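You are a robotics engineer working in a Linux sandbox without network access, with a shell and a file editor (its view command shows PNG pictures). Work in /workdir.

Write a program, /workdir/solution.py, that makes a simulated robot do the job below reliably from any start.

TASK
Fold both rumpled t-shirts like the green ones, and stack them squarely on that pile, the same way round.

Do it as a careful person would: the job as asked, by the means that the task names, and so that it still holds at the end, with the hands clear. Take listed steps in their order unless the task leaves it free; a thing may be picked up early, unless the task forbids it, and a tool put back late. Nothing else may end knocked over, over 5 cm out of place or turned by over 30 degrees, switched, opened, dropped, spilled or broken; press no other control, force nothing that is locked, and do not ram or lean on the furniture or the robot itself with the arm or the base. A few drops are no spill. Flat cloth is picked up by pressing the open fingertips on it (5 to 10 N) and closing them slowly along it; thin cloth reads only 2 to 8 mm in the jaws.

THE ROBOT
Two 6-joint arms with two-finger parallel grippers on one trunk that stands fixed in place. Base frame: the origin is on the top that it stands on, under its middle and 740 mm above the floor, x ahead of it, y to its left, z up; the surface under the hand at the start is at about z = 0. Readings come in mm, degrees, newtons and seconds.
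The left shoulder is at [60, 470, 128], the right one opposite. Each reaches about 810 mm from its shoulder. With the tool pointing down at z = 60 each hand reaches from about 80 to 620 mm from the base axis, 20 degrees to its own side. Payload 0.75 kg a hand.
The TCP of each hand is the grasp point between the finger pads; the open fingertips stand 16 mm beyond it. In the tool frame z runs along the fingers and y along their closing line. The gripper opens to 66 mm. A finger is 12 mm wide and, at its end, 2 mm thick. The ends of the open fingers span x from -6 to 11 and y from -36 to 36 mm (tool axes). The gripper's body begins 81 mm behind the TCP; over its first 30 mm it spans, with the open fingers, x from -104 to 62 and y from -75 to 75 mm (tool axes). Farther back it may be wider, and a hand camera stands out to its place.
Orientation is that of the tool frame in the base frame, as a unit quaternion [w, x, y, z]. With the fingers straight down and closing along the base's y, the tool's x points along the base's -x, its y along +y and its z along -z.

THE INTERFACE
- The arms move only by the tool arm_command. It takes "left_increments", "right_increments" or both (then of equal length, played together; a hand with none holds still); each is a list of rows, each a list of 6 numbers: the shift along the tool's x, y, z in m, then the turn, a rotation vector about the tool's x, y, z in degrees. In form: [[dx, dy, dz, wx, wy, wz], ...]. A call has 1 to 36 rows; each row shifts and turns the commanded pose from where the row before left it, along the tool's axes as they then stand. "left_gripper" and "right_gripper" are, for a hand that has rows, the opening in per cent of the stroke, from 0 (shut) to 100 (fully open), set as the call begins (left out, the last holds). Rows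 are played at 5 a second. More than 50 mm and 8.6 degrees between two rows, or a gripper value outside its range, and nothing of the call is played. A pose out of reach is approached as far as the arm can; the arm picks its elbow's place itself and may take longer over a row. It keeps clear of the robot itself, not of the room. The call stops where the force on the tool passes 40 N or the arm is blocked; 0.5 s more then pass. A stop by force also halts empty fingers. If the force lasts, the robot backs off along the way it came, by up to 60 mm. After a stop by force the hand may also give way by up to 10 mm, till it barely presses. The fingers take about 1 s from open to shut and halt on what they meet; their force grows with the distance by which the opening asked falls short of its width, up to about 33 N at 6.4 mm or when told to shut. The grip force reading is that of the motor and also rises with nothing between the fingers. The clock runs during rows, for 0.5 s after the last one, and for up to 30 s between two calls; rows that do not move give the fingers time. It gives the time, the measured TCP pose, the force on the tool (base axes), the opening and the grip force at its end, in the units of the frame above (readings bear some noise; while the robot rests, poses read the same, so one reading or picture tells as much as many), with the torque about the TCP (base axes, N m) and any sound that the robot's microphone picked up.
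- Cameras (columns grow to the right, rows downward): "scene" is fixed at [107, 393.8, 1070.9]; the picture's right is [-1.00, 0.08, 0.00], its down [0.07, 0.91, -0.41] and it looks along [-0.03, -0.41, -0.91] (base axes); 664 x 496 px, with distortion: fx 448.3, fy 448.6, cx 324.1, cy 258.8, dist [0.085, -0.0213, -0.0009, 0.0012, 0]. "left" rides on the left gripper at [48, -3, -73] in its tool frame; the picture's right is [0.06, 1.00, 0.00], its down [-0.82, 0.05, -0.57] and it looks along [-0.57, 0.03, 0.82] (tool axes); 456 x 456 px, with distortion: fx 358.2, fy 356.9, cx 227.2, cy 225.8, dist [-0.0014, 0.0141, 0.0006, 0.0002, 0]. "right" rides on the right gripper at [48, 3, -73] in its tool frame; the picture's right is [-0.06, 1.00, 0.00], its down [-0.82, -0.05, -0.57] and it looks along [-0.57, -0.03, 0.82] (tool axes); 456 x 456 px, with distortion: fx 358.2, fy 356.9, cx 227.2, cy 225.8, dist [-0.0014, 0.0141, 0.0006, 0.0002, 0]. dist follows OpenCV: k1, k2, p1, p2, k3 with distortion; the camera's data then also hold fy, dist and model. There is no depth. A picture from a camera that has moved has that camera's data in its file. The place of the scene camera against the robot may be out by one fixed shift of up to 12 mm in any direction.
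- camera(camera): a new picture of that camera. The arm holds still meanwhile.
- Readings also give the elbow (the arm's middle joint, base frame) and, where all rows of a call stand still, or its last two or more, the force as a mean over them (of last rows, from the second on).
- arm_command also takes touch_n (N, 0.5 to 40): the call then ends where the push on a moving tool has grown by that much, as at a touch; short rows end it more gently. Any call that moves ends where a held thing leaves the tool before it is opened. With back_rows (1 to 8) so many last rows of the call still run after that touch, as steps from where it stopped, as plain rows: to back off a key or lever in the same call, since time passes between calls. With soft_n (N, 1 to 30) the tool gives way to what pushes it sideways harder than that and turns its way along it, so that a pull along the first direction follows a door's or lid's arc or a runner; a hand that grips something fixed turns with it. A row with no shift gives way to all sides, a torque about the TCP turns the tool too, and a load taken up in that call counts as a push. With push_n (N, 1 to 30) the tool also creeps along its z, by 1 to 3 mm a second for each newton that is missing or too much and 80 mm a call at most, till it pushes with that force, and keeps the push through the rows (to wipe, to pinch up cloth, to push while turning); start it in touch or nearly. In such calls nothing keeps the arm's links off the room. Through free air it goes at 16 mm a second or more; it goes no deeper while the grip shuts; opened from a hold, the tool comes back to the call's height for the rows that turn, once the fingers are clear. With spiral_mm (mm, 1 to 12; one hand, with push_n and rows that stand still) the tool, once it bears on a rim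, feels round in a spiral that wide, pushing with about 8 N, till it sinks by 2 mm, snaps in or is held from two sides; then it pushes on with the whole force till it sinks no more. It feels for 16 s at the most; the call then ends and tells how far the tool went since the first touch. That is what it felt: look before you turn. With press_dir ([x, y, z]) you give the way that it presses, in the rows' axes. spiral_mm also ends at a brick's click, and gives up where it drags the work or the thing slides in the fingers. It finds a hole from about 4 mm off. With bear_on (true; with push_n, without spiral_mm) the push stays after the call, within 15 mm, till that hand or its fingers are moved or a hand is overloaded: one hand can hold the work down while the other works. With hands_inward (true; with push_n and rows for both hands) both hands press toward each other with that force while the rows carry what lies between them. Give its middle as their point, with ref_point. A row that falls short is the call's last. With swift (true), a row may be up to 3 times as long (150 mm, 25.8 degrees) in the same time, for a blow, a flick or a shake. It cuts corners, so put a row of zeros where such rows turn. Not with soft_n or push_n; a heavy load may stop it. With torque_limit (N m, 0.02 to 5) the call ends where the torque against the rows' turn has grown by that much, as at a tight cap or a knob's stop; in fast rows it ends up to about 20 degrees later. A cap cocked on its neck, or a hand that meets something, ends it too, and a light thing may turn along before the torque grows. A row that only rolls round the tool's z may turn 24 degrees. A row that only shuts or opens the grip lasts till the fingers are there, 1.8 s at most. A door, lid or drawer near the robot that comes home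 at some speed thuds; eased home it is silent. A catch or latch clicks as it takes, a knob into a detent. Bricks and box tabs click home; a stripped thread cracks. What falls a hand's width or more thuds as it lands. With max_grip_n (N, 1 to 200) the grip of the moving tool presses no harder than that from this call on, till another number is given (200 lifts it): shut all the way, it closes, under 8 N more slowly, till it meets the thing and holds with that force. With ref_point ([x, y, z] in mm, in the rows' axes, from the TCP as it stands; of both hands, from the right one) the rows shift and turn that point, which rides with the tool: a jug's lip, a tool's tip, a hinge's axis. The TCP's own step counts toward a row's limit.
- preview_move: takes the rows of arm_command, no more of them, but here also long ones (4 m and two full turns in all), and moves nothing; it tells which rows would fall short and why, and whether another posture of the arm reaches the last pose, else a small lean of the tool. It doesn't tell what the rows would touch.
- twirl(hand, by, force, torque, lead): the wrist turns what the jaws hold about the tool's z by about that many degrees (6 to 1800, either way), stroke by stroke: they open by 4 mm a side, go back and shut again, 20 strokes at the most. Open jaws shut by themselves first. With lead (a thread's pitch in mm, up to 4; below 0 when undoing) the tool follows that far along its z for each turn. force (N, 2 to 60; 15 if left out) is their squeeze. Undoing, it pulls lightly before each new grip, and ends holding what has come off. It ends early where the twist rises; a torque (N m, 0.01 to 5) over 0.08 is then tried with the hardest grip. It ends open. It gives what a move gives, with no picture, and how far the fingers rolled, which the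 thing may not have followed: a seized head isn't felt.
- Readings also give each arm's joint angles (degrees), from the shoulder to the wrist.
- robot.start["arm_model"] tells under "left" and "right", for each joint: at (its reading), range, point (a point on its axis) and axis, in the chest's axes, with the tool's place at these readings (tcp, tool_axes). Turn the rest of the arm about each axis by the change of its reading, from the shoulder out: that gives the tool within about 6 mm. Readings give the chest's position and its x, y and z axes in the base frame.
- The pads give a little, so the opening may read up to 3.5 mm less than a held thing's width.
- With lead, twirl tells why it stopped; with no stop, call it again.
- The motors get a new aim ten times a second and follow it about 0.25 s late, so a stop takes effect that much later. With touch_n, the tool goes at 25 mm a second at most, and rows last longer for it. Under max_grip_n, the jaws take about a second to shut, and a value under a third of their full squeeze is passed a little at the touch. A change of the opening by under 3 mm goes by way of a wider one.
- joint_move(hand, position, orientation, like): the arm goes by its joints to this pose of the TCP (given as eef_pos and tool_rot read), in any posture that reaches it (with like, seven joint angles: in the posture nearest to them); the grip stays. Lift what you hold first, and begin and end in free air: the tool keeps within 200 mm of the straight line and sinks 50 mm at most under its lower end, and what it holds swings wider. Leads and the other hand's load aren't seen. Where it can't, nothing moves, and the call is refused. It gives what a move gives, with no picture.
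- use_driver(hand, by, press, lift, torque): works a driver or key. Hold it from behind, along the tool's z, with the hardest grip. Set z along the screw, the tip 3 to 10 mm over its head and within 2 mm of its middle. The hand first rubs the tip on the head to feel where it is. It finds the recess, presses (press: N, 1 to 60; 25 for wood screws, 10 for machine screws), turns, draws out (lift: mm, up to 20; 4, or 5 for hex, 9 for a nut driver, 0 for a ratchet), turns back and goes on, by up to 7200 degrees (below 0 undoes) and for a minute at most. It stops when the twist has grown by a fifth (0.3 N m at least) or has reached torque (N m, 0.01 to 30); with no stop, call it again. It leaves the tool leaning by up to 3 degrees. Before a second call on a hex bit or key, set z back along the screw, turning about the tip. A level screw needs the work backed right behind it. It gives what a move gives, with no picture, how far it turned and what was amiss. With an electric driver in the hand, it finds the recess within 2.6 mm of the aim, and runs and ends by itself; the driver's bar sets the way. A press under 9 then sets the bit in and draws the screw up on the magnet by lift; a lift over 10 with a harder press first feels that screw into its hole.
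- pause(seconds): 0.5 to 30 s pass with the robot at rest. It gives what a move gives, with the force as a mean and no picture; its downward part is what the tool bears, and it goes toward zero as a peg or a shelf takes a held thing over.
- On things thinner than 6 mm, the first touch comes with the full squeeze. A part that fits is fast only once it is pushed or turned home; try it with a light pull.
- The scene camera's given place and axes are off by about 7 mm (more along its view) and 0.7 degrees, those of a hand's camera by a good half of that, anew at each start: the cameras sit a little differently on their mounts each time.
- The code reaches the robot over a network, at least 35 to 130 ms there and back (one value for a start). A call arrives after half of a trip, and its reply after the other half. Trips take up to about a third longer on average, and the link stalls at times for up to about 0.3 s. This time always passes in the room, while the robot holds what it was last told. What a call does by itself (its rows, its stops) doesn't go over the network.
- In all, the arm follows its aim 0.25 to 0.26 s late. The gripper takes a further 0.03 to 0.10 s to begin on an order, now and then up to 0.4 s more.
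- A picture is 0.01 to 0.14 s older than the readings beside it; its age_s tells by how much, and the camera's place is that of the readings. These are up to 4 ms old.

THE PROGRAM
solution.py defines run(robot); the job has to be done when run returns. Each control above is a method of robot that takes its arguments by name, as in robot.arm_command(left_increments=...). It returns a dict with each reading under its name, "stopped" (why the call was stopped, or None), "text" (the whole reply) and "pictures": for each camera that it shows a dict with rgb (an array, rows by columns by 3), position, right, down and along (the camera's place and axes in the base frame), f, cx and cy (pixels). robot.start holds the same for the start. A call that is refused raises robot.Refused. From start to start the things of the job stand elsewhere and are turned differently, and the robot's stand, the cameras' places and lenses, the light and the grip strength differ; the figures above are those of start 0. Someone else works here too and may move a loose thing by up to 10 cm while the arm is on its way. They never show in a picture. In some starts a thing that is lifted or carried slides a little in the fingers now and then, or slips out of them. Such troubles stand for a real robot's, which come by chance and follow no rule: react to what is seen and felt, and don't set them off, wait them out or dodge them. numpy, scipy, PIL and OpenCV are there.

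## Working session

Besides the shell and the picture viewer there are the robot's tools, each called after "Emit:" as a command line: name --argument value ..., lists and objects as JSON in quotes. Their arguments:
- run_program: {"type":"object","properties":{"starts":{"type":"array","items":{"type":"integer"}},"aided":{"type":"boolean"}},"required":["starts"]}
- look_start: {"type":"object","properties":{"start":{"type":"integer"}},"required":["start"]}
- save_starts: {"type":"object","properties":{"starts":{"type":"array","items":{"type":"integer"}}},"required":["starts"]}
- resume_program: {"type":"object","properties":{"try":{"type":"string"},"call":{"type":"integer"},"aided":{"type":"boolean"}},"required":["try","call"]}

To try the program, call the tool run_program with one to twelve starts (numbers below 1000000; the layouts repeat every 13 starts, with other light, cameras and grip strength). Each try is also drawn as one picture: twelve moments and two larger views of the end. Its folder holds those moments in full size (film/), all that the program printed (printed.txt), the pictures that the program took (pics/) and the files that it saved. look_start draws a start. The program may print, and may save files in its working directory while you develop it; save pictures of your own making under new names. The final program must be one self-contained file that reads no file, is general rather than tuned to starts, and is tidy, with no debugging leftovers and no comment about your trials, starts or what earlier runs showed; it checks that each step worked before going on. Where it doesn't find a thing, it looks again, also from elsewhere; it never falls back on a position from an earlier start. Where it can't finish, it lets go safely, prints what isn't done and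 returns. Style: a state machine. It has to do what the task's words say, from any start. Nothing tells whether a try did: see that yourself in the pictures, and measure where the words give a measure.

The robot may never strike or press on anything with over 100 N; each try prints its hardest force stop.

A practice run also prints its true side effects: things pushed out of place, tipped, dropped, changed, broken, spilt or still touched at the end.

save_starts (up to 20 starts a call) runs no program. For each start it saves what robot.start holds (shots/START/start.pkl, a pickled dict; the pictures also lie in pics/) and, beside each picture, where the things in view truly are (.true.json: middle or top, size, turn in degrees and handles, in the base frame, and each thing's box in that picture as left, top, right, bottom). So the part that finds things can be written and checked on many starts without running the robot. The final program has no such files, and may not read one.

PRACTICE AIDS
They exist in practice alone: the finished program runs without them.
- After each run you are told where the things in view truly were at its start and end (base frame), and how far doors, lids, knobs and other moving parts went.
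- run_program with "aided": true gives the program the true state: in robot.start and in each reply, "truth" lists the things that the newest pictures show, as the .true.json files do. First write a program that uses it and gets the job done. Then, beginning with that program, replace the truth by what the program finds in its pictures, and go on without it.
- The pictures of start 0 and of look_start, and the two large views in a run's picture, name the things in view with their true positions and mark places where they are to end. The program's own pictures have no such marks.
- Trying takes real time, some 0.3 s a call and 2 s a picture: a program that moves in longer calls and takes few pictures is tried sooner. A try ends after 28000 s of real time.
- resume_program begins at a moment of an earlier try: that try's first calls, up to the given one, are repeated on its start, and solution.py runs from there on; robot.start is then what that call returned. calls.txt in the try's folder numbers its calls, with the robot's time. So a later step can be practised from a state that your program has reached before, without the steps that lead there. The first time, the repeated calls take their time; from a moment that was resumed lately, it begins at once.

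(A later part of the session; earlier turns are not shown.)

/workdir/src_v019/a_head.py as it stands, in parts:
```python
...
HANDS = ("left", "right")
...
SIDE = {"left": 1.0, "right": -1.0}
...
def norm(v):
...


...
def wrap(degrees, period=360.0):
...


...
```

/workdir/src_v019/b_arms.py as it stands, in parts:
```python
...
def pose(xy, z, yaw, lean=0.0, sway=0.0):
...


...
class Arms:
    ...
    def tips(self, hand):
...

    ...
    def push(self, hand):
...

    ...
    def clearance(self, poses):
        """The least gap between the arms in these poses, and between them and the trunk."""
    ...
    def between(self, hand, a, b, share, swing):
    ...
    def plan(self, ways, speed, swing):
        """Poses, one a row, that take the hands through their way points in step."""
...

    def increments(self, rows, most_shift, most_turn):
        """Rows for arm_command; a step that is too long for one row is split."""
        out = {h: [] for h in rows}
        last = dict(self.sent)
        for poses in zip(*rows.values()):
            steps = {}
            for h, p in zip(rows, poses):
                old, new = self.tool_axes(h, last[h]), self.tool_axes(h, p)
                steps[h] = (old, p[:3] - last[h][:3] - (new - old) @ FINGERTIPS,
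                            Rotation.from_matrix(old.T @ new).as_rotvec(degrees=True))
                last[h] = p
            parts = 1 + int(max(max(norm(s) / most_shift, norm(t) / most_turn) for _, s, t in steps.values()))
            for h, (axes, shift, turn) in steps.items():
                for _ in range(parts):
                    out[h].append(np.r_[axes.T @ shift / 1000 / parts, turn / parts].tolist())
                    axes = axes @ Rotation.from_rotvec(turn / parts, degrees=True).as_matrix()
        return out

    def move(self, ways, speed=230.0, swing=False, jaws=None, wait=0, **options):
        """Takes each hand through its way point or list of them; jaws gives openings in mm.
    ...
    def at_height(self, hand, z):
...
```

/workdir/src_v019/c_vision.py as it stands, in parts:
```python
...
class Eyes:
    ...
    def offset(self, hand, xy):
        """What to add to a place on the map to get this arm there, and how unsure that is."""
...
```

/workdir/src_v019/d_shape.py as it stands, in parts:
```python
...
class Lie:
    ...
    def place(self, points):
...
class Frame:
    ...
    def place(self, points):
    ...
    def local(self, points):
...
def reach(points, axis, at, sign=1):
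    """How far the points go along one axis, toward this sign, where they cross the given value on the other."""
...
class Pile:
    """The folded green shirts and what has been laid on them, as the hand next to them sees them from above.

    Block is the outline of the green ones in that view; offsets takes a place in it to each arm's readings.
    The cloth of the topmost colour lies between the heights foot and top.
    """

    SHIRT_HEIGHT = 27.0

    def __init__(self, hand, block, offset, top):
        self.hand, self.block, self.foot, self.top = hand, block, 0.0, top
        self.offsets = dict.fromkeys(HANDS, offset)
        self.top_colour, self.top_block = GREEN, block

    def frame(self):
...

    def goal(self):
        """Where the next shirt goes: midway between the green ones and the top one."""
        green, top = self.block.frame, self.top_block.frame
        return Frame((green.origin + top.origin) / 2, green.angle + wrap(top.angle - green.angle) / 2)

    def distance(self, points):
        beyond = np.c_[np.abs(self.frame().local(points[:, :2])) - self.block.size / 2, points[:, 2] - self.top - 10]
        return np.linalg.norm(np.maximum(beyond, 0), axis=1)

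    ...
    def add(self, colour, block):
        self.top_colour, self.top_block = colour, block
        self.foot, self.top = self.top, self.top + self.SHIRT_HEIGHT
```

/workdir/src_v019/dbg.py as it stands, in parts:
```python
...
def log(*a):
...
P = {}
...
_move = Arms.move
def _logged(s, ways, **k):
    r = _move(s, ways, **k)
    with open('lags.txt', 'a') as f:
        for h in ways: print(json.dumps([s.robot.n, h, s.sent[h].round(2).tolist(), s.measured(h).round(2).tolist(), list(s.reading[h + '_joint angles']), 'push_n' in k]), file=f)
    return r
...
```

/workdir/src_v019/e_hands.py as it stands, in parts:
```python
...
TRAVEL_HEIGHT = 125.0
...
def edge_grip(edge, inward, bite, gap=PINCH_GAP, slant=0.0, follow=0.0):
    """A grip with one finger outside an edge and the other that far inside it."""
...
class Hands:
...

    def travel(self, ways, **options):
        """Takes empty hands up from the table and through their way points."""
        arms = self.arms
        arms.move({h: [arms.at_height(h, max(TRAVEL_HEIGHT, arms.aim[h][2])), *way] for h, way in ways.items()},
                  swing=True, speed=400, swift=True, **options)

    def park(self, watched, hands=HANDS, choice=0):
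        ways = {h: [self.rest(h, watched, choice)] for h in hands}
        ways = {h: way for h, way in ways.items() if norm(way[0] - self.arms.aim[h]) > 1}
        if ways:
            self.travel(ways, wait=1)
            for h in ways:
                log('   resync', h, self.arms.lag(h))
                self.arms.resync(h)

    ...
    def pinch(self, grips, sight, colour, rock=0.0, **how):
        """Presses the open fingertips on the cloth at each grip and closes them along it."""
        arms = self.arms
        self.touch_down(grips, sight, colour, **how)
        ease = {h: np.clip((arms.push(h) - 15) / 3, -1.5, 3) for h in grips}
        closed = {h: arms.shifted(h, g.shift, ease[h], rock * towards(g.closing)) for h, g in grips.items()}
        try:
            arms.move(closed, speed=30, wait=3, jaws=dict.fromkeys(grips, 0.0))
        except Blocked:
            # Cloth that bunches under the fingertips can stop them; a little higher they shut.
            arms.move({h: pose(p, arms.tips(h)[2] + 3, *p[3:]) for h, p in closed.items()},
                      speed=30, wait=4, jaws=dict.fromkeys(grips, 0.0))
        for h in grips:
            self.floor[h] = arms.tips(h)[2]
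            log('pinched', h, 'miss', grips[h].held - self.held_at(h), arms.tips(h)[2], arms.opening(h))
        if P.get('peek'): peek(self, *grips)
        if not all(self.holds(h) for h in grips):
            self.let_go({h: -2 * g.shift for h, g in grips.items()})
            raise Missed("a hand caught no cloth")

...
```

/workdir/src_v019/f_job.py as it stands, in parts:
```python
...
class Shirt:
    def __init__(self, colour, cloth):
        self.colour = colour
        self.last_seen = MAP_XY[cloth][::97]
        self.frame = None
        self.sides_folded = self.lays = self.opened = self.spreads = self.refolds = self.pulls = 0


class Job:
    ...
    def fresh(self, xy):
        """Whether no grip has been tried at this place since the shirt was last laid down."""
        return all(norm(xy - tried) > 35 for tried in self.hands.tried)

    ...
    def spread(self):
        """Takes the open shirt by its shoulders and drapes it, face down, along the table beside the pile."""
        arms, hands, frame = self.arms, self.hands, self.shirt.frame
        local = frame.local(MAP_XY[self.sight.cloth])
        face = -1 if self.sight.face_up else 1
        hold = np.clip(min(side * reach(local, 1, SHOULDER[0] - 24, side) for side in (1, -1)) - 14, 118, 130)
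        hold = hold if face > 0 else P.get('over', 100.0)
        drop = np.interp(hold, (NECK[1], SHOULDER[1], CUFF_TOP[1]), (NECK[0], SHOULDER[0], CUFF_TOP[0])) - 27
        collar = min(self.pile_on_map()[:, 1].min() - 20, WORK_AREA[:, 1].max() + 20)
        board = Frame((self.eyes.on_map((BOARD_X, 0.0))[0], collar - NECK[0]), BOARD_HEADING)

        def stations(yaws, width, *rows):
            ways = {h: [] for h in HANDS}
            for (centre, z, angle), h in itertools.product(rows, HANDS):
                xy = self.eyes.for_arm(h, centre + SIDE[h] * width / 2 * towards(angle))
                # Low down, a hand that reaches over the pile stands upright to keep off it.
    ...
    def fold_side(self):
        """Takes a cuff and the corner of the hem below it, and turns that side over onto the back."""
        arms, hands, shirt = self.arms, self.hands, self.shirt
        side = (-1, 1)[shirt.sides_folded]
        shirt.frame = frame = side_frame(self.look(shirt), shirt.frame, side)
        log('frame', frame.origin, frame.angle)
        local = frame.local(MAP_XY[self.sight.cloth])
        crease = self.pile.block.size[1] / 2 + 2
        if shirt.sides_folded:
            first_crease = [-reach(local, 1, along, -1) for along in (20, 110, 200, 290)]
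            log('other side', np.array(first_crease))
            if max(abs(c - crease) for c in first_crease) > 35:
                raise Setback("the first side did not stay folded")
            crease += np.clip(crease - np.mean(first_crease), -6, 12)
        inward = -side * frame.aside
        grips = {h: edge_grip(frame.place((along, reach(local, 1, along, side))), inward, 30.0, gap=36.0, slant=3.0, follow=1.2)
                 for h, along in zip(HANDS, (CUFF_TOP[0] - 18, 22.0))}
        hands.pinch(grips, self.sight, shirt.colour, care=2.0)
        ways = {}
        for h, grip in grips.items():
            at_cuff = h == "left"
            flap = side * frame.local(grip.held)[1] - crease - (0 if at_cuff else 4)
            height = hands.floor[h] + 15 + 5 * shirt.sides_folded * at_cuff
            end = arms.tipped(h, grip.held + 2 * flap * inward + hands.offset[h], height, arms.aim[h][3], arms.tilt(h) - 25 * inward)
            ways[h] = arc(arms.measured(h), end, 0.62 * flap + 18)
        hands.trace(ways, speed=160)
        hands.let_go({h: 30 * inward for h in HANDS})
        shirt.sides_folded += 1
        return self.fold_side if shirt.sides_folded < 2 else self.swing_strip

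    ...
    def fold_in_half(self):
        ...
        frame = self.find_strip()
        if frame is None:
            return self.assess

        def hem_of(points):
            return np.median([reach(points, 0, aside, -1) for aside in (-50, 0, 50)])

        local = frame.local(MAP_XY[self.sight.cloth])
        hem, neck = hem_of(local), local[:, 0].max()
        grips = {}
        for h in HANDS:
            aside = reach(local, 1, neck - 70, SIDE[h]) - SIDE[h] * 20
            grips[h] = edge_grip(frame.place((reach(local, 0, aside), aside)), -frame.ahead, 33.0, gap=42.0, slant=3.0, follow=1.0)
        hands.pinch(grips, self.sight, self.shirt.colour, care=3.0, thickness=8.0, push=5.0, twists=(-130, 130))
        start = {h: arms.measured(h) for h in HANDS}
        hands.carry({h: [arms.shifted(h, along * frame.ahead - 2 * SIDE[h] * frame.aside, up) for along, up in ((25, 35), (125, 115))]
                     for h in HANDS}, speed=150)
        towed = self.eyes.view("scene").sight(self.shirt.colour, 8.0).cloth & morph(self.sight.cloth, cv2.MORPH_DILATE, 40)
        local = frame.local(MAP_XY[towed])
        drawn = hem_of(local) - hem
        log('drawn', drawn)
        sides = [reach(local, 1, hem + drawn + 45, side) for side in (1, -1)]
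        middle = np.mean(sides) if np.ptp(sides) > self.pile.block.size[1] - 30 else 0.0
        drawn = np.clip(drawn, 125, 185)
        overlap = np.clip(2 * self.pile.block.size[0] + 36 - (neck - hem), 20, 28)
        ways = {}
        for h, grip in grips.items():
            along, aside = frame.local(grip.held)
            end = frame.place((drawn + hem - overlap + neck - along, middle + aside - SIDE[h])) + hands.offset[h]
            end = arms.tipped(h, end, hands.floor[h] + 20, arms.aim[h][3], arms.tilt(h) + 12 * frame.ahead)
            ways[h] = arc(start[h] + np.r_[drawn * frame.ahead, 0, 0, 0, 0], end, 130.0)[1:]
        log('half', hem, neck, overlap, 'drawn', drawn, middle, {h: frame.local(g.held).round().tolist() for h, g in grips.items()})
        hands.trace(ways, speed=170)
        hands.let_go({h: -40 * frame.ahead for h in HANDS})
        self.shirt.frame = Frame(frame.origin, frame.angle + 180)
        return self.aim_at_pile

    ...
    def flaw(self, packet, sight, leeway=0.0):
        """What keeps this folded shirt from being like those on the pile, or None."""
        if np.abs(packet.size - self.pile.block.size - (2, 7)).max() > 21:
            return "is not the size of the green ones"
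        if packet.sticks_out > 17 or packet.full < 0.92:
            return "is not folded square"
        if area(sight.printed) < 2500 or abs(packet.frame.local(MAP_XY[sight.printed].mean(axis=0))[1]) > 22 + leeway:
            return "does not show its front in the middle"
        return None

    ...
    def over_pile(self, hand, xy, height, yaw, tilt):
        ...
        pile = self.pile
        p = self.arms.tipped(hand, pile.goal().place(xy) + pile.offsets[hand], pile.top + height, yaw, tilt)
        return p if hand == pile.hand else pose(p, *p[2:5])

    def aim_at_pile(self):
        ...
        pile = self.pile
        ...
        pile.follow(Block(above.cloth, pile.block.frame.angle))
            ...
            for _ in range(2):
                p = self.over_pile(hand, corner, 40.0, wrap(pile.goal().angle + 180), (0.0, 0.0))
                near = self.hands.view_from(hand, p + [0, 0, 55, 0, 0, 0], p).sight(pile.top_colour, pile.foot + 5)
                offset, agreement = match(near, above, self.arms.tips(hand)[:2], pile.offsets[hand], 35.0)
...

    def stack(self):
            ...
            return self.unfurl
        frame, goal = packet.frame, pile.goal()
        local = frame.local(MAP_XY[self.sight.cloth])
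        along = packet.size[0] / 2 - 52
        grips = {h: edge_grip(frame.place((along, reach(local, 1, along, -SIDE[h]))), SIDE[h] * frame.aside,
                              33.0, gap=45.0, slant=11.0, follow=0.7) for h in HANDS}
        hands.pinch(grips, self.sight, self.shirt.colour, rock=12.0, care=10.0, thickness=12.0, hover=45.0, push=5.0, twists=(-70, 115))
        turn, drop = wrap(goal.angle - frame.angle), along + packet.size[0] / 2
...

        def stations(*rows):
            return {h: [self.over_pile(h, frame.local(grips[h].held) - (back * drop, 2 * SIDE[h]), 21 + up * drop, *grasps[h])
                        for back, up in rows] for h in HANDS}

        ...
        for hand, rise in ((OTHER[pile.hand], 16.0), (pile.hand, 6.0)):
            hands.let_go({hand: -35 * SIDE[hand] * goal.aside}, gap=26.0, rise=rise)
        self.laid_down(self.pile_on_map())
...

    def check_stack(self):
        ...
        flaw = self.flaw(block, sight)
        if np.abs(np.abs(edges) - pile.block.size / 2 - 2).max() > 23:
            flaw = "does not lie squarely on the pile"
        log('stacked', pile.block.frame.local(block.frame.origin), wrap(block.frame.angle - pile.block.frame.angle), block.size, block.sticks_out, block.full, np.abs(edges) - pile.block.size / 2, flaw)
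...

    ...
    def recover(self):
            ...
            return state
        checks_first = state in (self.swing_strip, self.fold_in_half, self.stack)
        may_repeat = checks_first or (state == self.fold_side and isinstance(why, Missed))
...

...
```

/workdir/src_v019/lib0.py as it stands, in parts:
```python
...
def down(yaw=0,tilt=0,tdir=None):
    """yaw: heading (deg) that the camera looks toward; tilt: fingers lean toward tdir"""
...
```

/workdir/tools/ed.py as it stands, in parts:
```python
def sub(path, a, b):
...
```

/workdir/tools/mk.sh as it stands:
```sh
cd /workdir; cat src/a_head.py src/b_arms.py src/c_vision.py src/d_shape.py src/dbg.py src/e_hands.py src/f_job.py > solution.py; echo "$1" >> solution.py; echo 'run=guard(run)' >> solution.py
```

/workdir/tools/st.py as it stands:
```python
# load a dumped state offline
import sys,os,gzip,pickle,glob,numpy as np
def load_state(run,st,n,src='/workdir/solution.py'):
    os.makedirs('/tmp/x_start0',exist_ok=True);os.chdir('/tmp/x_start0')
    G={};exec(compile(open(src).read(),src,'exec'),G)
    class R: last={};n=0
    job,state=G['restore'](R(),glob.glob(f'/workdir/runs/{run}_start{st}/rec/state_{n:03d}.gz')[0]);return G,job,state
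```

View /workdir/pics/m1.png

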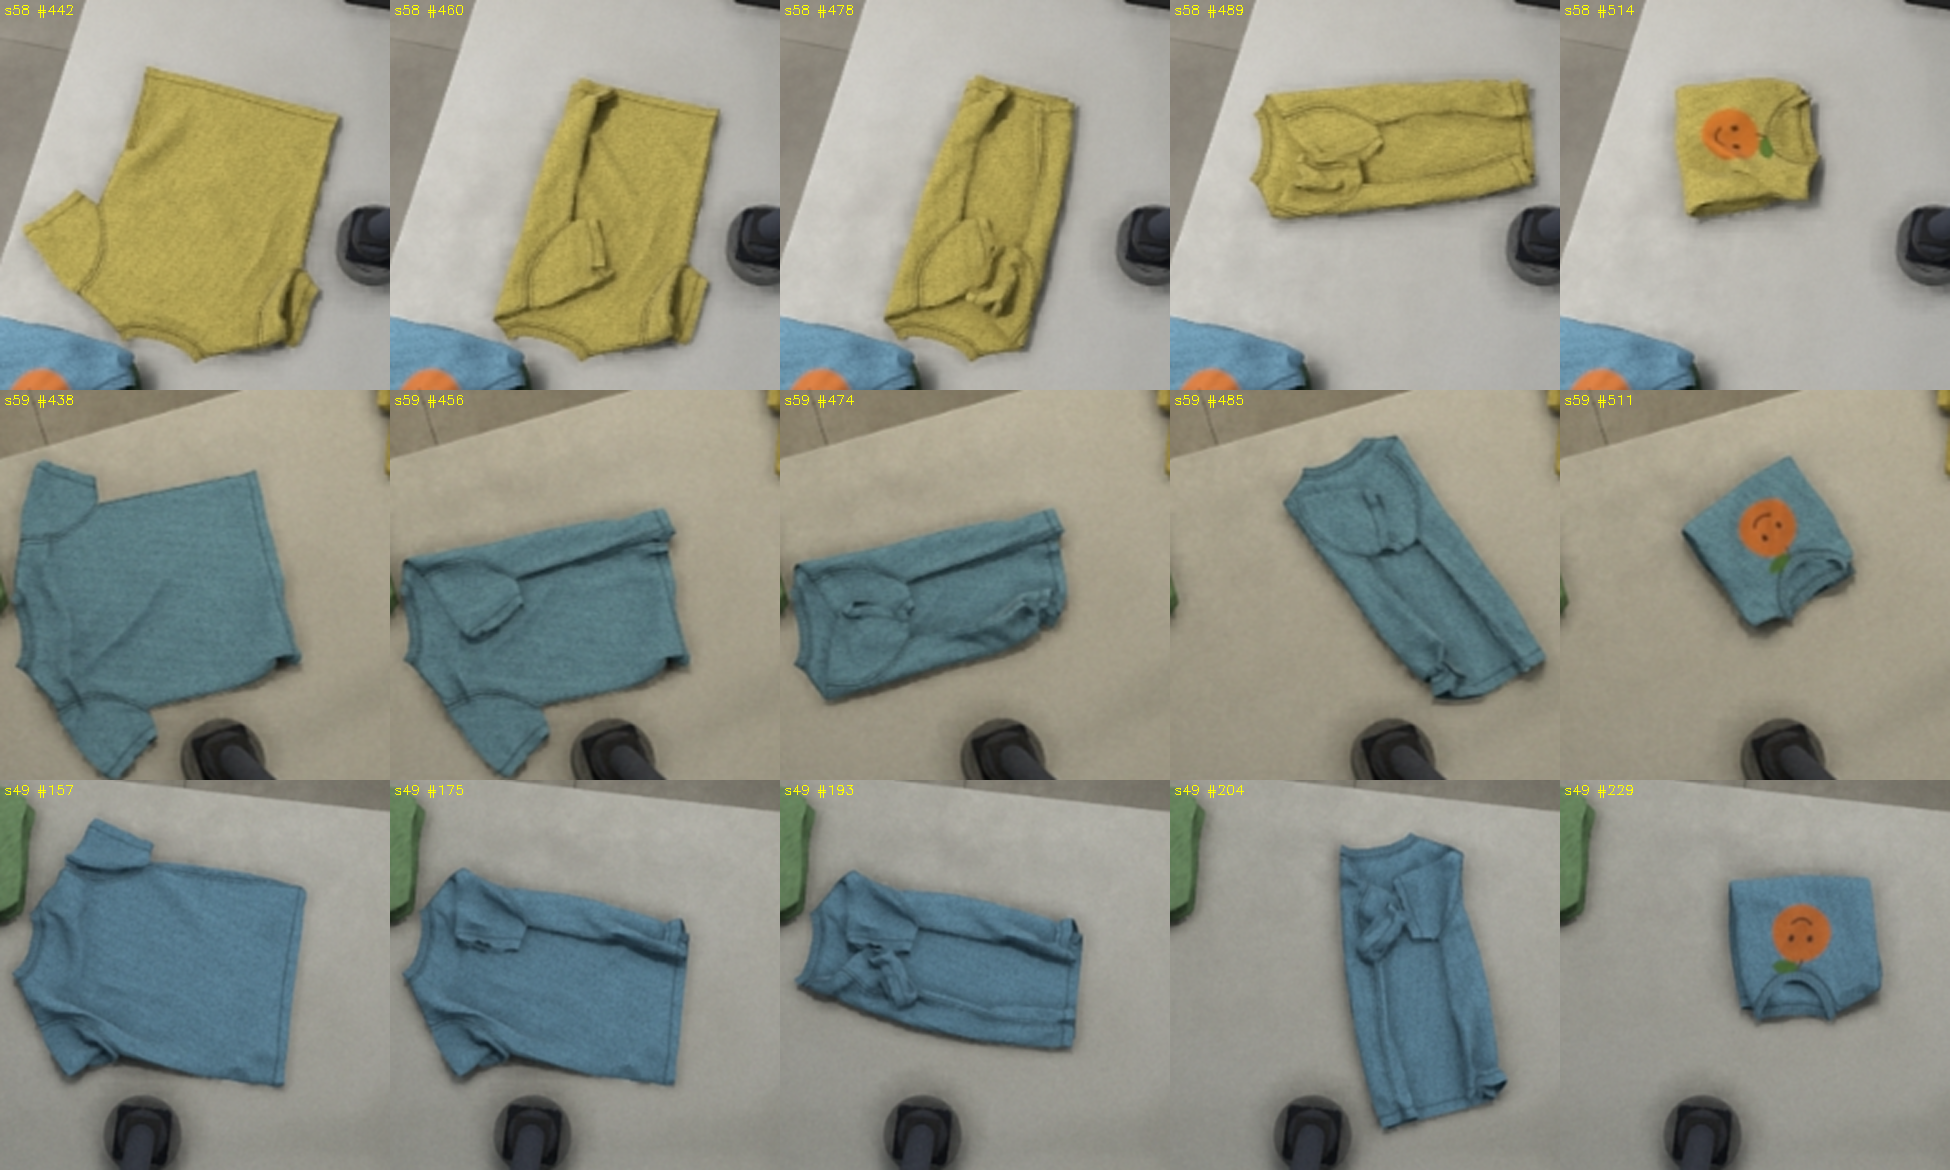

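```bash
cd /workdir; grep -B4 -A1 "gripper=0 STOP" runs/01[24569]_start*/log.txt | grep -E "contact|STOP" | cut -c6-230 | sed 's/log.txt.\[ *[0-9]*\]//'
```

```text
014_start24/ contact left miss [-1.4, 0.6] z 1.99 slant -0.08
014_start24/    #35 t=44.0 l n=4 p=[-37.6, 188.0, 17.4] F=[0.3, 0.9, 6.3] o=2.2 ff=29.8 left_gripper=0 STOP stopped in row 3 (left hand): the force on the tool passed its limit at 40 N (the readings are from af
014_start26/ contact left miss [-0.8, 0.6] z 6.01 slant -0.25
014_start26/    #31 t=38.2 l n=4 p=[-57.0, 192.0, 21.6] F=[-0.4, -2.8, 8.1] o=18.5 ff=0.0 left_gripper=0 STOP stopped in row 3 (left hand): the force on the tool passed its limit at 50 N (the readings are from 
014_start26/ contact left miss [-0.6, 0.5] z 6.1 slant -0.12
014_start26/    #41 t=51.8 l n=4 p=[-67.3, 207.4, 21.3] F=[-2.4, 4.3, 5.0] o=7.6 ff=2.9 left_gripper=0 STOP stopped in row 3 (left hand): the force on the tool passed its limit at 46 N (the readings are from af
014_start26/ contact left miss [-0.6, 0.4] z 6.0 slant -0.11
014_start26/    #51 t=65.4 l n=4 p=[-67.4, 207.7, 21.5] F=[-1.4, 13.5, 21.8] o=2.2 ff=29.0 left_gripper=0 STOP stopped in row 3 (left hand): the force on the tool passed its limit at 56 N (the readings are from
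016_start37/ contact left miss [-1.4, 0.5] z 1.7 F 6.8
016_start37/ contact right miss [-0.3, -2.2] z -0.67 F 13.1
016_start37/    #245 t=377.6 l n=6 p=[198.1, -62.4, 29.4] F=[-1.0, 2.2, 1.2] o=6.2 ff=19.7 left_gripper=0 right_gripper=0 STOP stopped in row 3 (right hand): the force on the tool passed its limit at 40 N (the 
016_start37/    #245 t=377.6 r n=6 p=[240.1, -217.4, 19.3] F=[-1.4, 3.5, 4.4] o=6.0 ff=20.3 left_gripper=0 right_gripper=0 STOP stopped in row 3 (right hand): the force on the tool passed its limit at 40 N (the
016_start43/ contact right miss [1.2, -0.5] z 3.7 F 12.2
016_start43/    #382 t=603.8 r n=4 p=[71.8, -141.7, 19.4] F=[0.7, 0.9, 6.4] o=1.6 ff=33.2 right_gripper=0 STOP stopped in row 1 (right hand): the force on the tool passed its limit at 40 N (the readings are fro
016_start45/ contact right miss [-0.1, -1.0] z 0.09 F 22.9
016_start45/    #104 t=168.2 r n=4 p=[203.2, -271.2, 15.7] F=[0.7, -0.6, 4.6] o=2.3 ff=31.0 right_gripper=0 STOP stopped in row 3 (right hand): the force on the tool passed its limit at 48 N (the readings are f
016_start46/ contact left miss [-2.2, 0.9] z 4.79 F 5.2
016_start46/ contact right miss [-0.9, -2.4] z -3.68 F 18.2
016_start46/    #426 t=682.2 l n=6 p=[212.2, -55.0, 31.3] F=[-1.9, 3.4, 1.4] o=6.2 ff=24.0 left_gripper=0 right_gripper=0 STOP stopped in row 3 (right hand): the force on the tool passed its limit at 40 N (the 
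016_start46/    #426 t=682.2 r n=6 p=[253.5, -196.6, 13.9] F=[-0.3, 1.4, 2.1] o=28.5 ff=0.0 left_gripper=0 right_gripper=0 STOP stopped in row 3 (right hand): the force on the tool passed its limit at 40 N (the
019_start48/ contact right miss [0.3, -0.3] z 1.81 F 12.8
019_start48/    #262 t=462.0 r n=4 p=[213.9, -169.9, 17.2] F=[-0.4, -0.2, 3.3] o=2.7 ff=25.1 right_gripper=0 STOP stopped in row 1 (right hand): the force on the tool passed its limit at 40 N (the readings are 
019_start50/ contact right miss [0.2, -0.5] z -0.71 F 22.6
019_start50/    #146 t=232.9 r n=4 p=[113.5, -209.4, 14.7] F=[-0.8, -0.4, 0.2] o=1.7 ff=33.3 right_gripper=0 STOP stopped in row 3 (right hand): the force on the tool passed its limit at 40 N (the readings are 
019_start50/ contact right miss [0.4, -0.4] z -0.71 F 20.0
019_start50/    #322 t=546.5 r n=4 p=[129.5, -203.1, 14.8] F=[1.4, 0.8, 3.9] o=2.0 ff=32.8 right_gripper=0 STOP stopped in row 3 (right hand): the force on the tool passed its limit at 48 N (the readings are fr
019_start53/ contact left miss [-1.4, 2.0] z -2.8 F 11.5
019_start53/ contact right miss [-0.9, -1.9] z -1.89 F 13.5
019_start53/    #427 t=594.6 l n=6 p=[236.3, -34.6, 21.1] F=[-1.5, 4.2, 1.4] o=3.6 ff=33.1 left_gripper=0 right_gripper=0 STOP stopped in row 3 (right hand): the force on the tool passed its limit at 40 N (the 
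019_start53/    #427 t=594.6 r n=6 p=[279.9, -183.0, 18.1] F=[1.8, 4.0, 2.2] o=41.1 ff=0.1 left_gripper=0 right_gripper=0 STOP stopped in row 3 (right hand): the force on the tool passed its limit at 40 N (the 
```

```bash
cd /workdir; python3 - <<'E'
exec(open('tools/ed.py').read())
sub('f_job.py',"        hold = hold if face > 0 else P.get('over', 100.0)\n","")
sub('f_job.py','''        """Whether no grip has been tried at this place since the shirt was last laid down."""
        return all(norm(xy - tried) > 35 for tried in self.hands.tried)''','''        """Whether a grip at this place has failed less than twice since the shirt was last laid down."""
        return sum(norm(xy - tried) < 35 for tried in self.hands.tried) < 2''')
sub('f_job.py',"crease = self.pile.block.size[1] / 2 + 2","crease = self.pile.block.size[1] / 2 - 1")
sub('f_job.py',"np.clip(crease - np.mean(first_crease), -6, 12)","np.clip(crease - np.mean(first_crease), -6, 8)")
sub('f_job.py',"for along in (20, 110, 200, 290)]","for along in (40, 120, 200, 290)]")
sub('f_job.py','''        sides = [reach(local, 1, hem + drawn + 45, side) for side in (1, -1)]
        middle = np.mean(sides) if np.ptp(sides) > self.pile.block.size[1] - 30 else 0.0
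        drawn = np.clip(drawn, 125, 185)
        overlap = np.clip(2 * self.pile.block.size[0] + 36 - (neck - hem), 20, 28)
''','''        drift = np.array([reach(local, 1, hem + drawn + 45, SIDE[h]) for h in HANDS]) - sides
        sides += drift.mean() if np.ptp(drift) < 10 else 0.0
        drawn = np.clip(drawn, 125, 185)
        self.shirt.lower_edges = {h: frame.place((hem + drawn + 45, aside)) for h, aside in zip(HANDS, sides)}
        overlap = np.clip(2 * self.pile.block.size[0] + 30 - (neck - hem), 14, 20)
''')
sub('f_job.py','''        hem, neck = hem_of(local), local[:, 0].max()
''','''        hem, neck = hem_of(local), local[:, 0].max()
        sides = np.array([reach(local, 1, hem + 45, SIDE[h]) for h in HANDS])
''')
sub('f_job.py',"middle + aside - SIDE[h])) + hands.offset[h]","sides.mean() + aside - SIDE[h])) + hands.offset[h]")
sub('f_job.py',"'drawn', drawn, middle, {h","'drawn', drawn, sides, {h")
sub('f_job.py',"        self.frame = None\n","        self.frame = self.lower_edges = None\n")
sub('f_job.py','''        along = packet.size[0] / 2 - 52
        grips = {h: edge_grip(frame.place((along, reach(local, 1, along, -SIDE[h]))), SIDE[h] * frame.aside,
                              33.0, gap=45.0, slant=11.0, follow=0.7) for h in HANDS}
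        hands.pinch(grips, self.sight, self.shirt.colour, rock=12.0, care=10.0,''','''        along = packet.size[0] / 2 - 55
        grips, bites = {}, {}
        for h in HANDS:
            edge, inward = frame.place((along, reach(local, 1, along, -SIDE[h]))), SIDE[h] * frame.aside
            # The jaws have to get round the lower half too, whose edge may lie hidden under the upper one.
            bites[h] = np.clip(31 + (self.shirt.lower_edges[h] - edge) @ inward, 34, 46)
            grips[h] = edge_grip(edge, inward, bites[h], gap=bites[h] + 12, slant=620 / (bites[h] + 12), follow=0.7)
        log('bites', bites)
        hands.pinch(grips, self.sight, self.shirt.colour, rock=9.0, care=10.0,''')
sub('f_job.py',"frame.local(grips[h].held) - (back * drop, 2 * SIDE[h])","frame.local(grips[h].held) - (6 + back * drop, 2 * SIDE[h])")
sub('f_job.py',"{hand: -35 * SIDE[hand] * goal.aside}","{hand: -(bites[hand] + 2) * SIDE[hand] * goal.aside}")
sub('f_job.py',"pile.goal().place(xy)","pile.block.frame.place(xy)")
sub('f_job.py',"wrap(pile.goal().angle + 180)","wrap(pile.block.frame.angle + 180)")
sub('f_job.py',"frame, goal = packet.frame, pile.goal()","frame, goal = packet.frame, pile.block.frame")
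sub('f_job.py',"pile.foot + 5)","pile.rim)")
between('d_shape.py','    def goal(self):','    def distance(self','')
sub('d_shape.py',"The cloth of the topmost colour lies between the heights foot and top.","The cloth of the topmost colour is widest at the height rim, and ends at the height top.")
sub('d_shape.py',"self.hand, self.block, self.foot, self.top = hand, block, 0.0, top","self.hand, self.block, self.rim, self.top = hand, block, 5.0, top")
sub('d_shape.py',"self.foot, self.top = self.top, self.top + self.SHIRT_HEIGHT","self.rim, self.top = self.top + 13, self.top + self.SHIRT_HEIGHT")
sub('f_job.py',"self.pile.block.size - (2, 7)).max() > 21","self.pile.block.size - (2, 4)).max() > 21")
sub('f_job.py',"packet.sticks_out > 17 or packet.full < 0.92","packet.sticks_out > 17 or packet.full < 0.945")
sub('f_job.py',"        if np.abs(np.abs(edges) - pile.block.size / 2 - 2).max() > 23:\n","        if np.abs(np.abs(edges) - pile.block.size / 2 - 1).max() > 21 or abs(wrap(block.frame.angle - pile.block.frame.angle)) > 9:\n")
sub('e_hands.py','''            # Cloth that bunches under the fingertips can stop them; a little higher they shut.
            arms.move({h: pose(p, arms.tips(h)[2] + 3, *p[3:]) for h, p in closed.items()},
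                      speed=30, wait=4, jaws=dict.fromkeys(grips, 0.0))''','''            # Cloth that bunches under the fingertips can stop them; a little higher they shut.
            arms.move({h: p + [0, 0, 2, 0, 0, 0] for h, p in closed.items()}, speed=30, wait=4, jaws=dict.fromkeys(grips, 0.0))''')
sub('e_hands.py',"(arms.push(h) - 15) / 3, -1.5, 3)","(arms.push(h) - 14) / 3, -1.5, 3.5)")
between('e_hands.py','    def travel(self, ways','    def park(','''    def travel(self, ways, **options):
        """Takes empty hands up from the table and through their way points, one before the other if they would meet."""
        arms = self.arms
        up = {h: arms.at_height(h, max(TRAVEL_HEIGHT, arms.aim[h][2])) for h in ways}
        plans = [{h: [up[h], up[h] if h == late else way[0], *way] for h, way in ways.items()} for late in ways]
        together = {h: [up[h], *way] for h, way in ways.items()}
        if len(ways) == 2 and arms.clearance_on(together, swing=True) < 4:
            together = max([together, *plans], key=lambda plan: arms.clearance_on(plan, swing=True))
        arms.move(together, swing=True, speed=400, swift=True, **options)

''')
sub('b_arms.py','''    def increments(self, rows''','''    def clearance_on(self, ways, swing=False):
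        rows = self.plan(ways, 200.0, swing)
        return min(self.clearance({**self.sent, **dict(zip(rows, poses))}) for poses in zip(*rows.values()))

    def increments(self, rows''')
sub('dbg.py',"    r = _move(s, ways, **k)\n","    c = s.clearance_on({h: np.atleast_2d(w).astype(float) for h, w in ways.items()}, k.get('swing', False))\n    if c < 0: log('   TIGHT', c)\n    r = _move(s, ways, **k)\n")
E
sed -i 's/if up: J.sight.printed\[200:220,300:320\]=True/if up: J.sight.face_up=True/' /tmp/m3.py
sh tools/mk.sh "LIMIT=2;MAXCLOCK=1000;P=dict(peeks=dict(stack=1))"; cat tools/mock.py; time python3 /tmp/m3.py
```

```text
import sys,os,pickle,runpy,json,glob,time,numpy as np,cv2
sys.path.insert(0,'/workdir/tools')
from geo import project
from scipy.spatial.transform import Rotation as R
class Robot:
    class Refused(Exception): pass
    def __init__(s,st):
        s.start=pickle.load(open(f'/workdir/shots/{st}/start.pkl','rb'))
        s.start['truth']=json.load(open(f'/workdir/shots/{st}/pics/000_scene.true.json'))['things']
        s.s=dict(s.start);s.rel={};s.scene=s.start['pictures']['scene']
        for h in('left','right'):
            p,M=s.pose(h);c=s.start['pictures'][h]
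            s.rel[h]={k:M.T@(c[k]-(p if k=='position' else 0)) for k in('position','right','down','along')}
    def load(s,f): s.scene=pickle.load(open(f,'rb'))['pictures']['scene']
    def draw(s,poly,colour=(75,120,150)):
        s.scene=dict(s.scene);im=s.scene['rgb'].copy()
        def px(q): q=np.array(q,float);return project(s.scene,np.c_[q,np.full(len(q),4)]).round().astype(np.int32)
        u,v=px([[100,-250]])[0];g=im[v,u].astype(float)
        cv2.fillPoly(im,[px([[30,190],[530,190],[530,-340],[30,-340]])],g.tolist());cv2.fillPoly(im,[px(poly)],(g*colour/160).tolist());s.scene['rgb']=im
    def ground(s,p): return 41 if 240<p[0]<460 and 195<p[1]<390 else 3
    def pose(s,h):
        q=s.s[h+'_tool_rot'];return np.array(s.s[h+'_eef_pos']),R.from_quat([*q[1:],q[0]]).as_matrix()
    def arm_command(s,**k):
        json.dumps(k);s.s=dict(s.s);m=3 if k.get('swift') else 1
        ls={len(k[a]) for a in k if 'incr' in a};assert len(ls)==1 and 1<=max(ls)<=36
        s.s['stopped']=None
        for h in('left','right'):
            if h+'_increments' not in k: continue
            p,M=s.pose(h)
            for i,r in enumerate(k[h+'_increments']):
                assert np.linalg.norm(r[:3])<=.05*m and np.linalg.norm(r[3:])<=8.6*m
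                p=p+M@r[:3]*1000;M=M@R.from_rotvec(r[3:],degrees=True).as_matrix()
                if 'touch_n' in k and i>=2: s.s['stopped']='the force on the tool changed by as much as was asked';break
            if 'push_n' in k:
                t=p+M@[2,0,16];p=p+M[:,2]*(s.ground(t)-t[2])/M[2,2]
            q=R.from_matrix(M).as_quat();s.s[h+'_eef_pos']=p.round(1).tolist();s.s[h+'_tool_rot']=[q[3],*q[:3]]
            if h+'_gripper' in k: s.s[h+'_opening']=max(3,k[h+'_gripper']*.66)
        s.s['clock']+=max(ls)*.2+.6
        return {**s.s,'pictures':{},'text':''}
    def pause(s,seconds):
        s.s['clock']+=seconds;return s.s
    def camera(s,camera):
        c=dict(s.scene)
        if camera!='scene':
            c=dict(s.start['pictures'][camera]);p,M=s.pose(camera)
            for k,v in s.rel[camera].items(): c[k]=M@v+(p if k=='position' else 0)
            v,u=np.mgrid[:c['rgb'].shape[0],:c['rgb'].shape[1]]
            d=((u-c['cx'])/c['f'])[...,None]*c['right']+((v-c['cy'])/c['f'])[...,None]*c['down']+c['along']
            P=c['position']+d*((s.ground(p)-c['position'][2])/np.minimum(d[...,2],-.01))[...,None]
            uv=project(s.scene,P).astype(np.float32);c['rgb']=cv2.remap(s.scene['rgb'],uv[...,0],uv[...,1],cv2.INTER_LINEAR)
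        return {'pictures':{camera:c},'truth':s.start['truth'],'text':'','stopped':None}
def setup(st,as_start=None):
    d=f'/tmp/mock_start{as_start or st}';os.system(f'rm -rf {d}');os.makedirs(d);os.chdir(d)
    G={};exec(compile(open('/workdir/solution.py').read(),'/workdir/solution.py','exec'),G);r=Robot(st);J=G['Job'](G['Spy'](r))
    A=J.arms;plan=A.plan
    def checked(ways,speed,swing):
        rows=plan(ways,speed,swing);n=len(next(iter(rows.values())))
        c=min(A.clearance({h:rows[h][i] if h in rows else A.sent[h] for h in G['HANDS']}) for i in range(n))
        st=max(A.strain(h,p,[p[4]])[0] for h in rows for p in rows[h]);tw=max(abs(p[3]-A.bearing(h,p)) for h in rows for p in rows[h])
        ro=max(A.forearm_roll(h,p)*(abs(p[5])>2) for h in rows for p in rows[h])
        if c<8 or st>0 or tw>165 or ro>65: print('   WARN clear %.0f strain %.0f twist %.0f roll %.0f'%(c,st,tw,ro),{h:np.round(rows[h][-1]).tolist() for h in rows})
        return rows
    A.plan=checked
    def go(name):
        t=time.time();c=r.s['clock']
        try: nx=getattr(J,name)();nx=nx and nx.__name__
        except G['Setback'] as e: nx='SETBACK '+str(e)
        print(name,'->',nx,'sim %.0f cpu %.1f'%(r.s['clock']-c,time.time()-t))
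    return G,r,J,go
[    3] pinch {'left': [100.0, 73.0, 22.0, -88.0, 0.0, 3.0], 'right': [105.0, -188.0, 22.0, 92.0, 1.0, -3.0]} 28.77
[    6] pinch {'left': [101.0, 74.0, 22.0, -88.0, 0.0, 3.0], 'right': [104.0, -187.0, 22.0, 92.0, 1.0, -3.0]} 29.22
[    9] pinch {'left': [406.0, 78.0, 22.0, -90.0, -2.0, -2.0], 'right': [406.0, -183.0, 22.0, 90.0, -2.0, 2.0]} 28.8
[   12] pinch {'left': [408.0, 72.0, 22.0, -90.0, -2.0, -2.0], 'right': [407.0, -187.0, 22.0, 90.0, -2.0, 2.0]} 27.39
[   16] pinch {'left': [125.0, 156.0, 22.0, -5.0, 3.0, -1.0], 'right': [382.0, 130.0, 22.0, 40.0, 36.0, -18.0]} 24.9
[   16] pinch {'left': [125.0, 156.0, 22.0, -5.0, 3.0, -1.0], 'right': [382.0, 130.0, 22.0, 40.0, 36.0, -18.0]} 24.9
survey -> measure_pile sim 1 cpu 0.5
measure_pile -> next_shirt sim 9 cpu 1.2
next_shirt -> make_room sim 0 cpu 0.0
assess -> spread sim 2 cpu 0.5
   WARN clear 81 strain 14 twist 120 roll 0 {'left': [353.0, -239.0, 345.0, -185.0, 89.0, -0.0], 'right': [96.0, -217.0, 345.0, -5.0, -1.0, 0.0]}
   WARN clear 81 strain 14 twist 120 roll 0 {'left': [353.0, -239.0, 345.0, -185.0, 89.0, -0.0], 'right': [96.0, -217.0, 345.0, -5.0, -1.0, 0.0]}
   WARN clear 66 strain 0 twist 120 roll 0 {'left': [354.0, -169.0, 250.0, -185.0, 55.0, -0.0], 'right': [97.0, -147.0, 250.0, -5.0, 11.0, -0.0]}
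   WARN clear 66 strain 0 twist 120 roll 0 {'left': [354.0, -169.0, 250.0, -185.0, 55.0, -0.0], 'right': [97.0, -147.0, 250.0, -5.0, 11.0, -0.0]}
spread -> assess sim 24 cpu 2.2
assess -> spread sim 4 cpu 0.6
   WARN clear 7 strain 0 twist 127 roll 0 {'left': [119.0, 78.0, 130.0, -5.0, 32.0, -0.0], 'right': [372.0, 54.0, 130.0, 175.0, 22.0, 0.0]}
   WARN clear 7 strain 0 twist 127 roll 0 {'left': [119.0, 78.0, 130.0, -5.0, 32.0, -0.0], 'right': [372.0, 54.0, 130.0, 175.0, 22.0, 0.0]}
   WARN clear 55 strain 0 twist 113 roll 0 {'left': [128.0, 171.0, 85.0, -5.0, 14.0, -0.0], 'right': [380.0, 147.0, 85.0, 175.0, 37.0, 0.0]}
spread -> assess sim 24 cpu 2.1
   WARN clear 50 strain 0 twist 112 roll 0 {'left': [380.0, 470.0, 200.0, 0.0, 0.0, 0.0], 'right': [380.0, -470.0, 200.0, 0.0, 0.0, 0.0]}
assess -> spread sim 4 cpu 0.6
   WARN clear 6 strain 0 twist 127 roll 0 {'left': [119.0, 77.0, 130.0, -5.0, 32.0, 0.0], 'right': [372.0, 52.0, 130.0, 175.0, 22.0, -0.0]}
   WARN clear 6 strain 0 twist 127 roll 0 {'left': [119.0, 77.0, 130.0, -5.0, 32.0, 0.0], 'right': [372.0, 52.0, 130.0, 175.0, 22.0, -0.0]}
spread -> assess sim 23 cpu 2.6
assess -> spread sim 4 cpu 1.0
   WARN clear 80 strain 15 twist 120 roll 0 {'left': [351.0, -243.0, 345.0, -185.0, 90.0, 0.0], 'right': [94.0, -217.0, 345.0, -5.0, -1.0, -0.0]}
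   WARN clear 80 strain 15 twist 120 roll 0 {'left': [351.0, -243.0, 345.0, -185.0, 90.0, 0.0], 'right': [94.0, -217.0, 345.0, -5.0, -1.0, -0.0]}
   WARN clear 65 strain 5 twist 119 roll 0 {'left': [354.0, -177.0, 250.0, -185.0, 57.0, 0.0], 'right': [96.0, -147.0, 250.0, -5.0, 11.0, 0.0]}
   WARN clear 65 strain 5 twist 119 roll 0 {'left': [354.0, -177.0, 250.0, -185.0, 57.0, 0.0], 'right': [96.0, -147.0, 250.0, -5.0, 11.0, 0.0]}
spread -> assess sim 24 cpu 3.1
assess -> fold_side sim 4 cpu 0.9
   WARN clear 6 strain 0 twist 81 roll 0 {'left': [119.0, 78.0, 130.0, -5.0, 32.0, -0.0], 'right': [373.0, 55.0, 133.0, -5.0, 22.0, -0.0]}
   WARN clear 6 strain 0 twist 81 roll 0 {'left': [119.0, 78.0, 130.0, -5.0, 32.0, -0.0], 'right': [373.0, 55.0, 133.0, -5.0, 22.0, -0.0]}
spread -> assess sim 23 cpu 2.9
assess -> fold_side sim 3 cpu 1.0
spread -> open_out sim 0 cpu 0.5
assess -> spread sim 0 cpu 0.6
fold_side -> fold_side sim 18 cpu 2.1
fold_side -> swing_strip sim 20 cpu 2.2
swing_strip -> fold_in_half sim 15 cpu 2.1
   WARN clear 8 strain 0 twist 66 roll 36 {'left': [479.0, 20.0, 116.0, -75.0, 18.0, -9.0], 'right': [511.0, -104.0, 116.0, 105.0, 12.0, 28.0]}
   WARN clear 8 strain 0 twist 66 roll 36 {'left': [479.0, 20.0, 116.0, -75.0, 18.0, -9.0], 'right': [511.0, -104.0, 116.0, 105.0, 12.0, 28.0]}
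   WARN clear 5 strain 0 twist 64 roll 29 {'left': [339.0, -14.0, 139.0, -75.0, 19.0, 1.0], 'right': [374.0, -145.0, 139.0, 105.0, 19.0, 21.0]}
   WARN clear 5 strain 0 twist 65 roll 29 {'left': [339.0, -14.0, 139.0, -75.0, 19.0, 1.0], 'right': [374.0, -145.0, 139.0, 105.0, 19.0, 21.0]}
   WARN clear 7 strain 0 twist 56 roll 30 {'left': [231.0, -42.0, 108.0, -75.0, 19.0, 9.0], 'right': [267.0, -176.0, 109.0, 105.0, 26.0, 16.0]}
   WARN clear 6 strain 0 twist 57 roll 30 {'left': [231.0, -42.0, 108.0, -75.0, 19.0, 9.0], 'right': [267.0, -176.0, 109.0, 105.0, 26.0, 16.0]}
   WARN clear -6 strain 0 twist 37 roll 29 {'left': [122.0, -70.0, 96.0, -75.0, 19.0, 13.0], 'right': [159.0, -206.0, 98.0, 105.0, 5.0, 13.0]}
   WARN clear -6 strain 0 twist 37 roll 29 {'left': [122.0, -70.0, 96.0, -75.0, 19.0, 13.0], 'right': [159.0, -206.0, 98.0, 105.0, 5.0, 13.0]}
fold_in_half -> aim_at_pile sim 24 cpu 1.4
   WARN clear 2 strain 0 twist 37 roll 17 {'left': [323.0, 275.0, 300.0, 0.0, -11.0, -9.0]}
   WARN clear 2 strain 0 twist 37 roll 17 {'left': [323.0, 275.0, 300.0, 0.0, -11.0, -9.0]}
aim_at_pile -> stack sim 8 cpu 0.5
   WARN clear 13 strain 11 twist 75 roll 22 {'left': [371.0, 329.0, 243.0, 0.0, 9.0, -21.0], 'right': [363.0, 255.0, 243.0, -0.0, 81.0, 0.0]}
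   WARN clear 15 strain 11 twist 76 roll 22 {'left': [371.0, 329.0, 243.0, 0.0, 9.0, -21.0], 'right': [363.0, 255.0, 243.0, -0.0, 81.0, 0.0]}
   WARN clear 43 strain 15 twist 66 roll 22 {'left': [427.0, 329.0, 215.0, 0.0, 8.0, -21.0], 'right': [413.0, 243.0, 215.0, -0.0, 81.0, -0.0]}
   WARN clear 40 strain 15 twist 66 roll 22 {'left': [427.0, 329.0, 215.0, 0.0, 8.0, -21.0], 'right': [413.0, 243.0, 215.0, -0.0, 81.0, -0.0]}
   WARN clear 40 strain 15 twist 65 roll 23 {'left': [408.0, 330.0, 153.0, 0.0, 8.0, -21.0], 'right': [400.0, 254.0, 152.0, -0.0, 76.0, -0.0]}
   WARN clear 40 strain 15 twist 65 roll 23 {'left': [408.0, 330.0, 153.0, 0.0, 8.0, -21.0], 'right': [400.0, 254.0, 152.0, -0.0, 76.0, -0.0]}
   WARN clear 39 strain 10 twist 68 roll 24 {'left': [364.0, 330.0, 118.0, 0.0, 9.0, -20.0], 'right': [356.0, 255.0, 118.0, -0.0, 69.0, -0.0]}
   WARN clear 39 strain 12 twist 68 roll 24 {'left': [364.0, 330.0, 118.0, 0.0, 9.0, -20.0], 'right': [356.0, 255.0, 118.0, -0.0, 69.0, -0.0]}
   WARN clear 39 strain 2 twist 70 roll 26 {'left': [329.0, 330.0, 84.0, 0.0, 10.0, -20.0], 'right': [321.0, 255.0, 83.0, -0.0, 63.0, 0.0]}
   WARN clear 39 strain 3 twist 70 roll 26 {'left': [329.0, 330.0, 84.0, 0.0, 10.0, -20.0], 'right': [321.0, 255.0, 83.0, -0.0, 63.0, 0.0]}
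stack -> check_stack sim 32 cpu 1.5
check_stack -> assess sim 5 cpu 0.3
recover -> stack sim 5 cpu 0.1
8
finish -> None sim 1 cpu 0.1
real	0m32.367s
user	0m31.175s
sys	0m1.639s
```

```bash
cd /workdir; grep -E "bites|half|packet|aim|TIGHT" /tmp/mock_start13/log.txt | cut -c1-200; grep "] pinch " /tmp/mock_start13/log.txt | tail -1; python3 - <<'E'
exec(open('/workdir/tools/st.py').read())
import time
G,job,state=load_state('019',59,379)
A=job.arms;pose=G['pose']
P={'left': np.array([310.0, 177.0, 22.0, -117.0, -4.0, 9.0]), 'right': np.array([117.0, 130.0, 22.0, 130.0, 14.0, 14.0])}
A.move=lambda w,**k: print(np.round(w['left']),np.round(w['right']),A.clearance_on(w,True))
t=time.time();job.hands.travel({h:[pose(p,z,*p[3:]) for z in (125,77,47,32)] for h,p in P.items()});print(time.time()-t)
E
```

```text
[   28] half -192.97 194.17 20.0 drawn 125.0 [91.0, -91.4] {'left': [151.0, 71.0], 'right': [150.0, -70.0]}
[   28]    TIGHT -5.66
[   29] aim left [0.0, 0.0] [8.0, -20.0] 0.99 [266.4, 389.0, 76.8, 0.0, 0.1, 0.0]
[   29] aim right [0.0, 0.0] [0.0, 16.0] 0.99 [268.4, 198.2, 75.8, 0.0, 38.8, -0.3]
[   29] packet [279.6, -101.2] -165.26 [193.7, 178.7] 2.41 1.0 None
[   29] bites {'left': np.float64(34.0), 'right': np.float64(34.0)}
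[   29] pinch {'left': [223.0, -36.0, 22.0, 15.0, 13.0, -1.0], 'right': [260.0, -187.0, 22.0, 15.0, 9.0, 10.0]} 36.6
[[ 380.  470.  200.    0.    0.    0.]
 [ 380.  470.  200.    0.    0.    0.]
 [ 310.  177.  125. -117.   -4.    9.]
 [ 310.  177.   77. -117.   -4.    9.]
 [ 310.  177.   47. -117.   -4.    9.]
 [ 310.  177.   32. -117.   -4.    9.]] [[ 380. -470.  200.    0.    0.    0.]
 [ 117.  130.  125.  130.   14.   14.]
 [ 117.  130.  125.  130.   14.   14.]
 [ 117.  130.   77.  130.   14.   14.]
 [ 117.  130.   47.  130.   14.   14.]
 [ 117.  130.   32.  130.   14.   14.]] 20.866138789312288
0.5477373600006104
```

```bash
cd /workdir; python3 - <<'E'
exec(open('tools/ed.py').read())
sub('f_job.py',"state in (self.swing_strip, self.fold_in_half, self.stack)","state in (self.swing_strip, self.fold_in_half, self.aim_at_pile, self.stack, self.check_stack)")
E
sh tools/mk.sh "LIMIT=2;MAXCLOCK=1100;P=dict(peeks=dict(stack=1))"; python3 /tmp/m3.py | grep -v WARN | tail -9; cp -r src src_v020
```

```text
fold_side -> swing_strip sim 20 cpu 1.8
swing_strip -> fold_in_half sim 15 cpu 1.3
fold_in_half -> aim_at_pile sim 24 cpu 1.5
aim_at_pile -> stack sim 8 cpu 0.6
stack -> check_stack sim 32 cpu 1.5
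check_stack -> assess sim 5 cpu 0.2
recover -> stack sim 5 cpu 0.2
8
finish -> None sim 1 cpu 0.2
```

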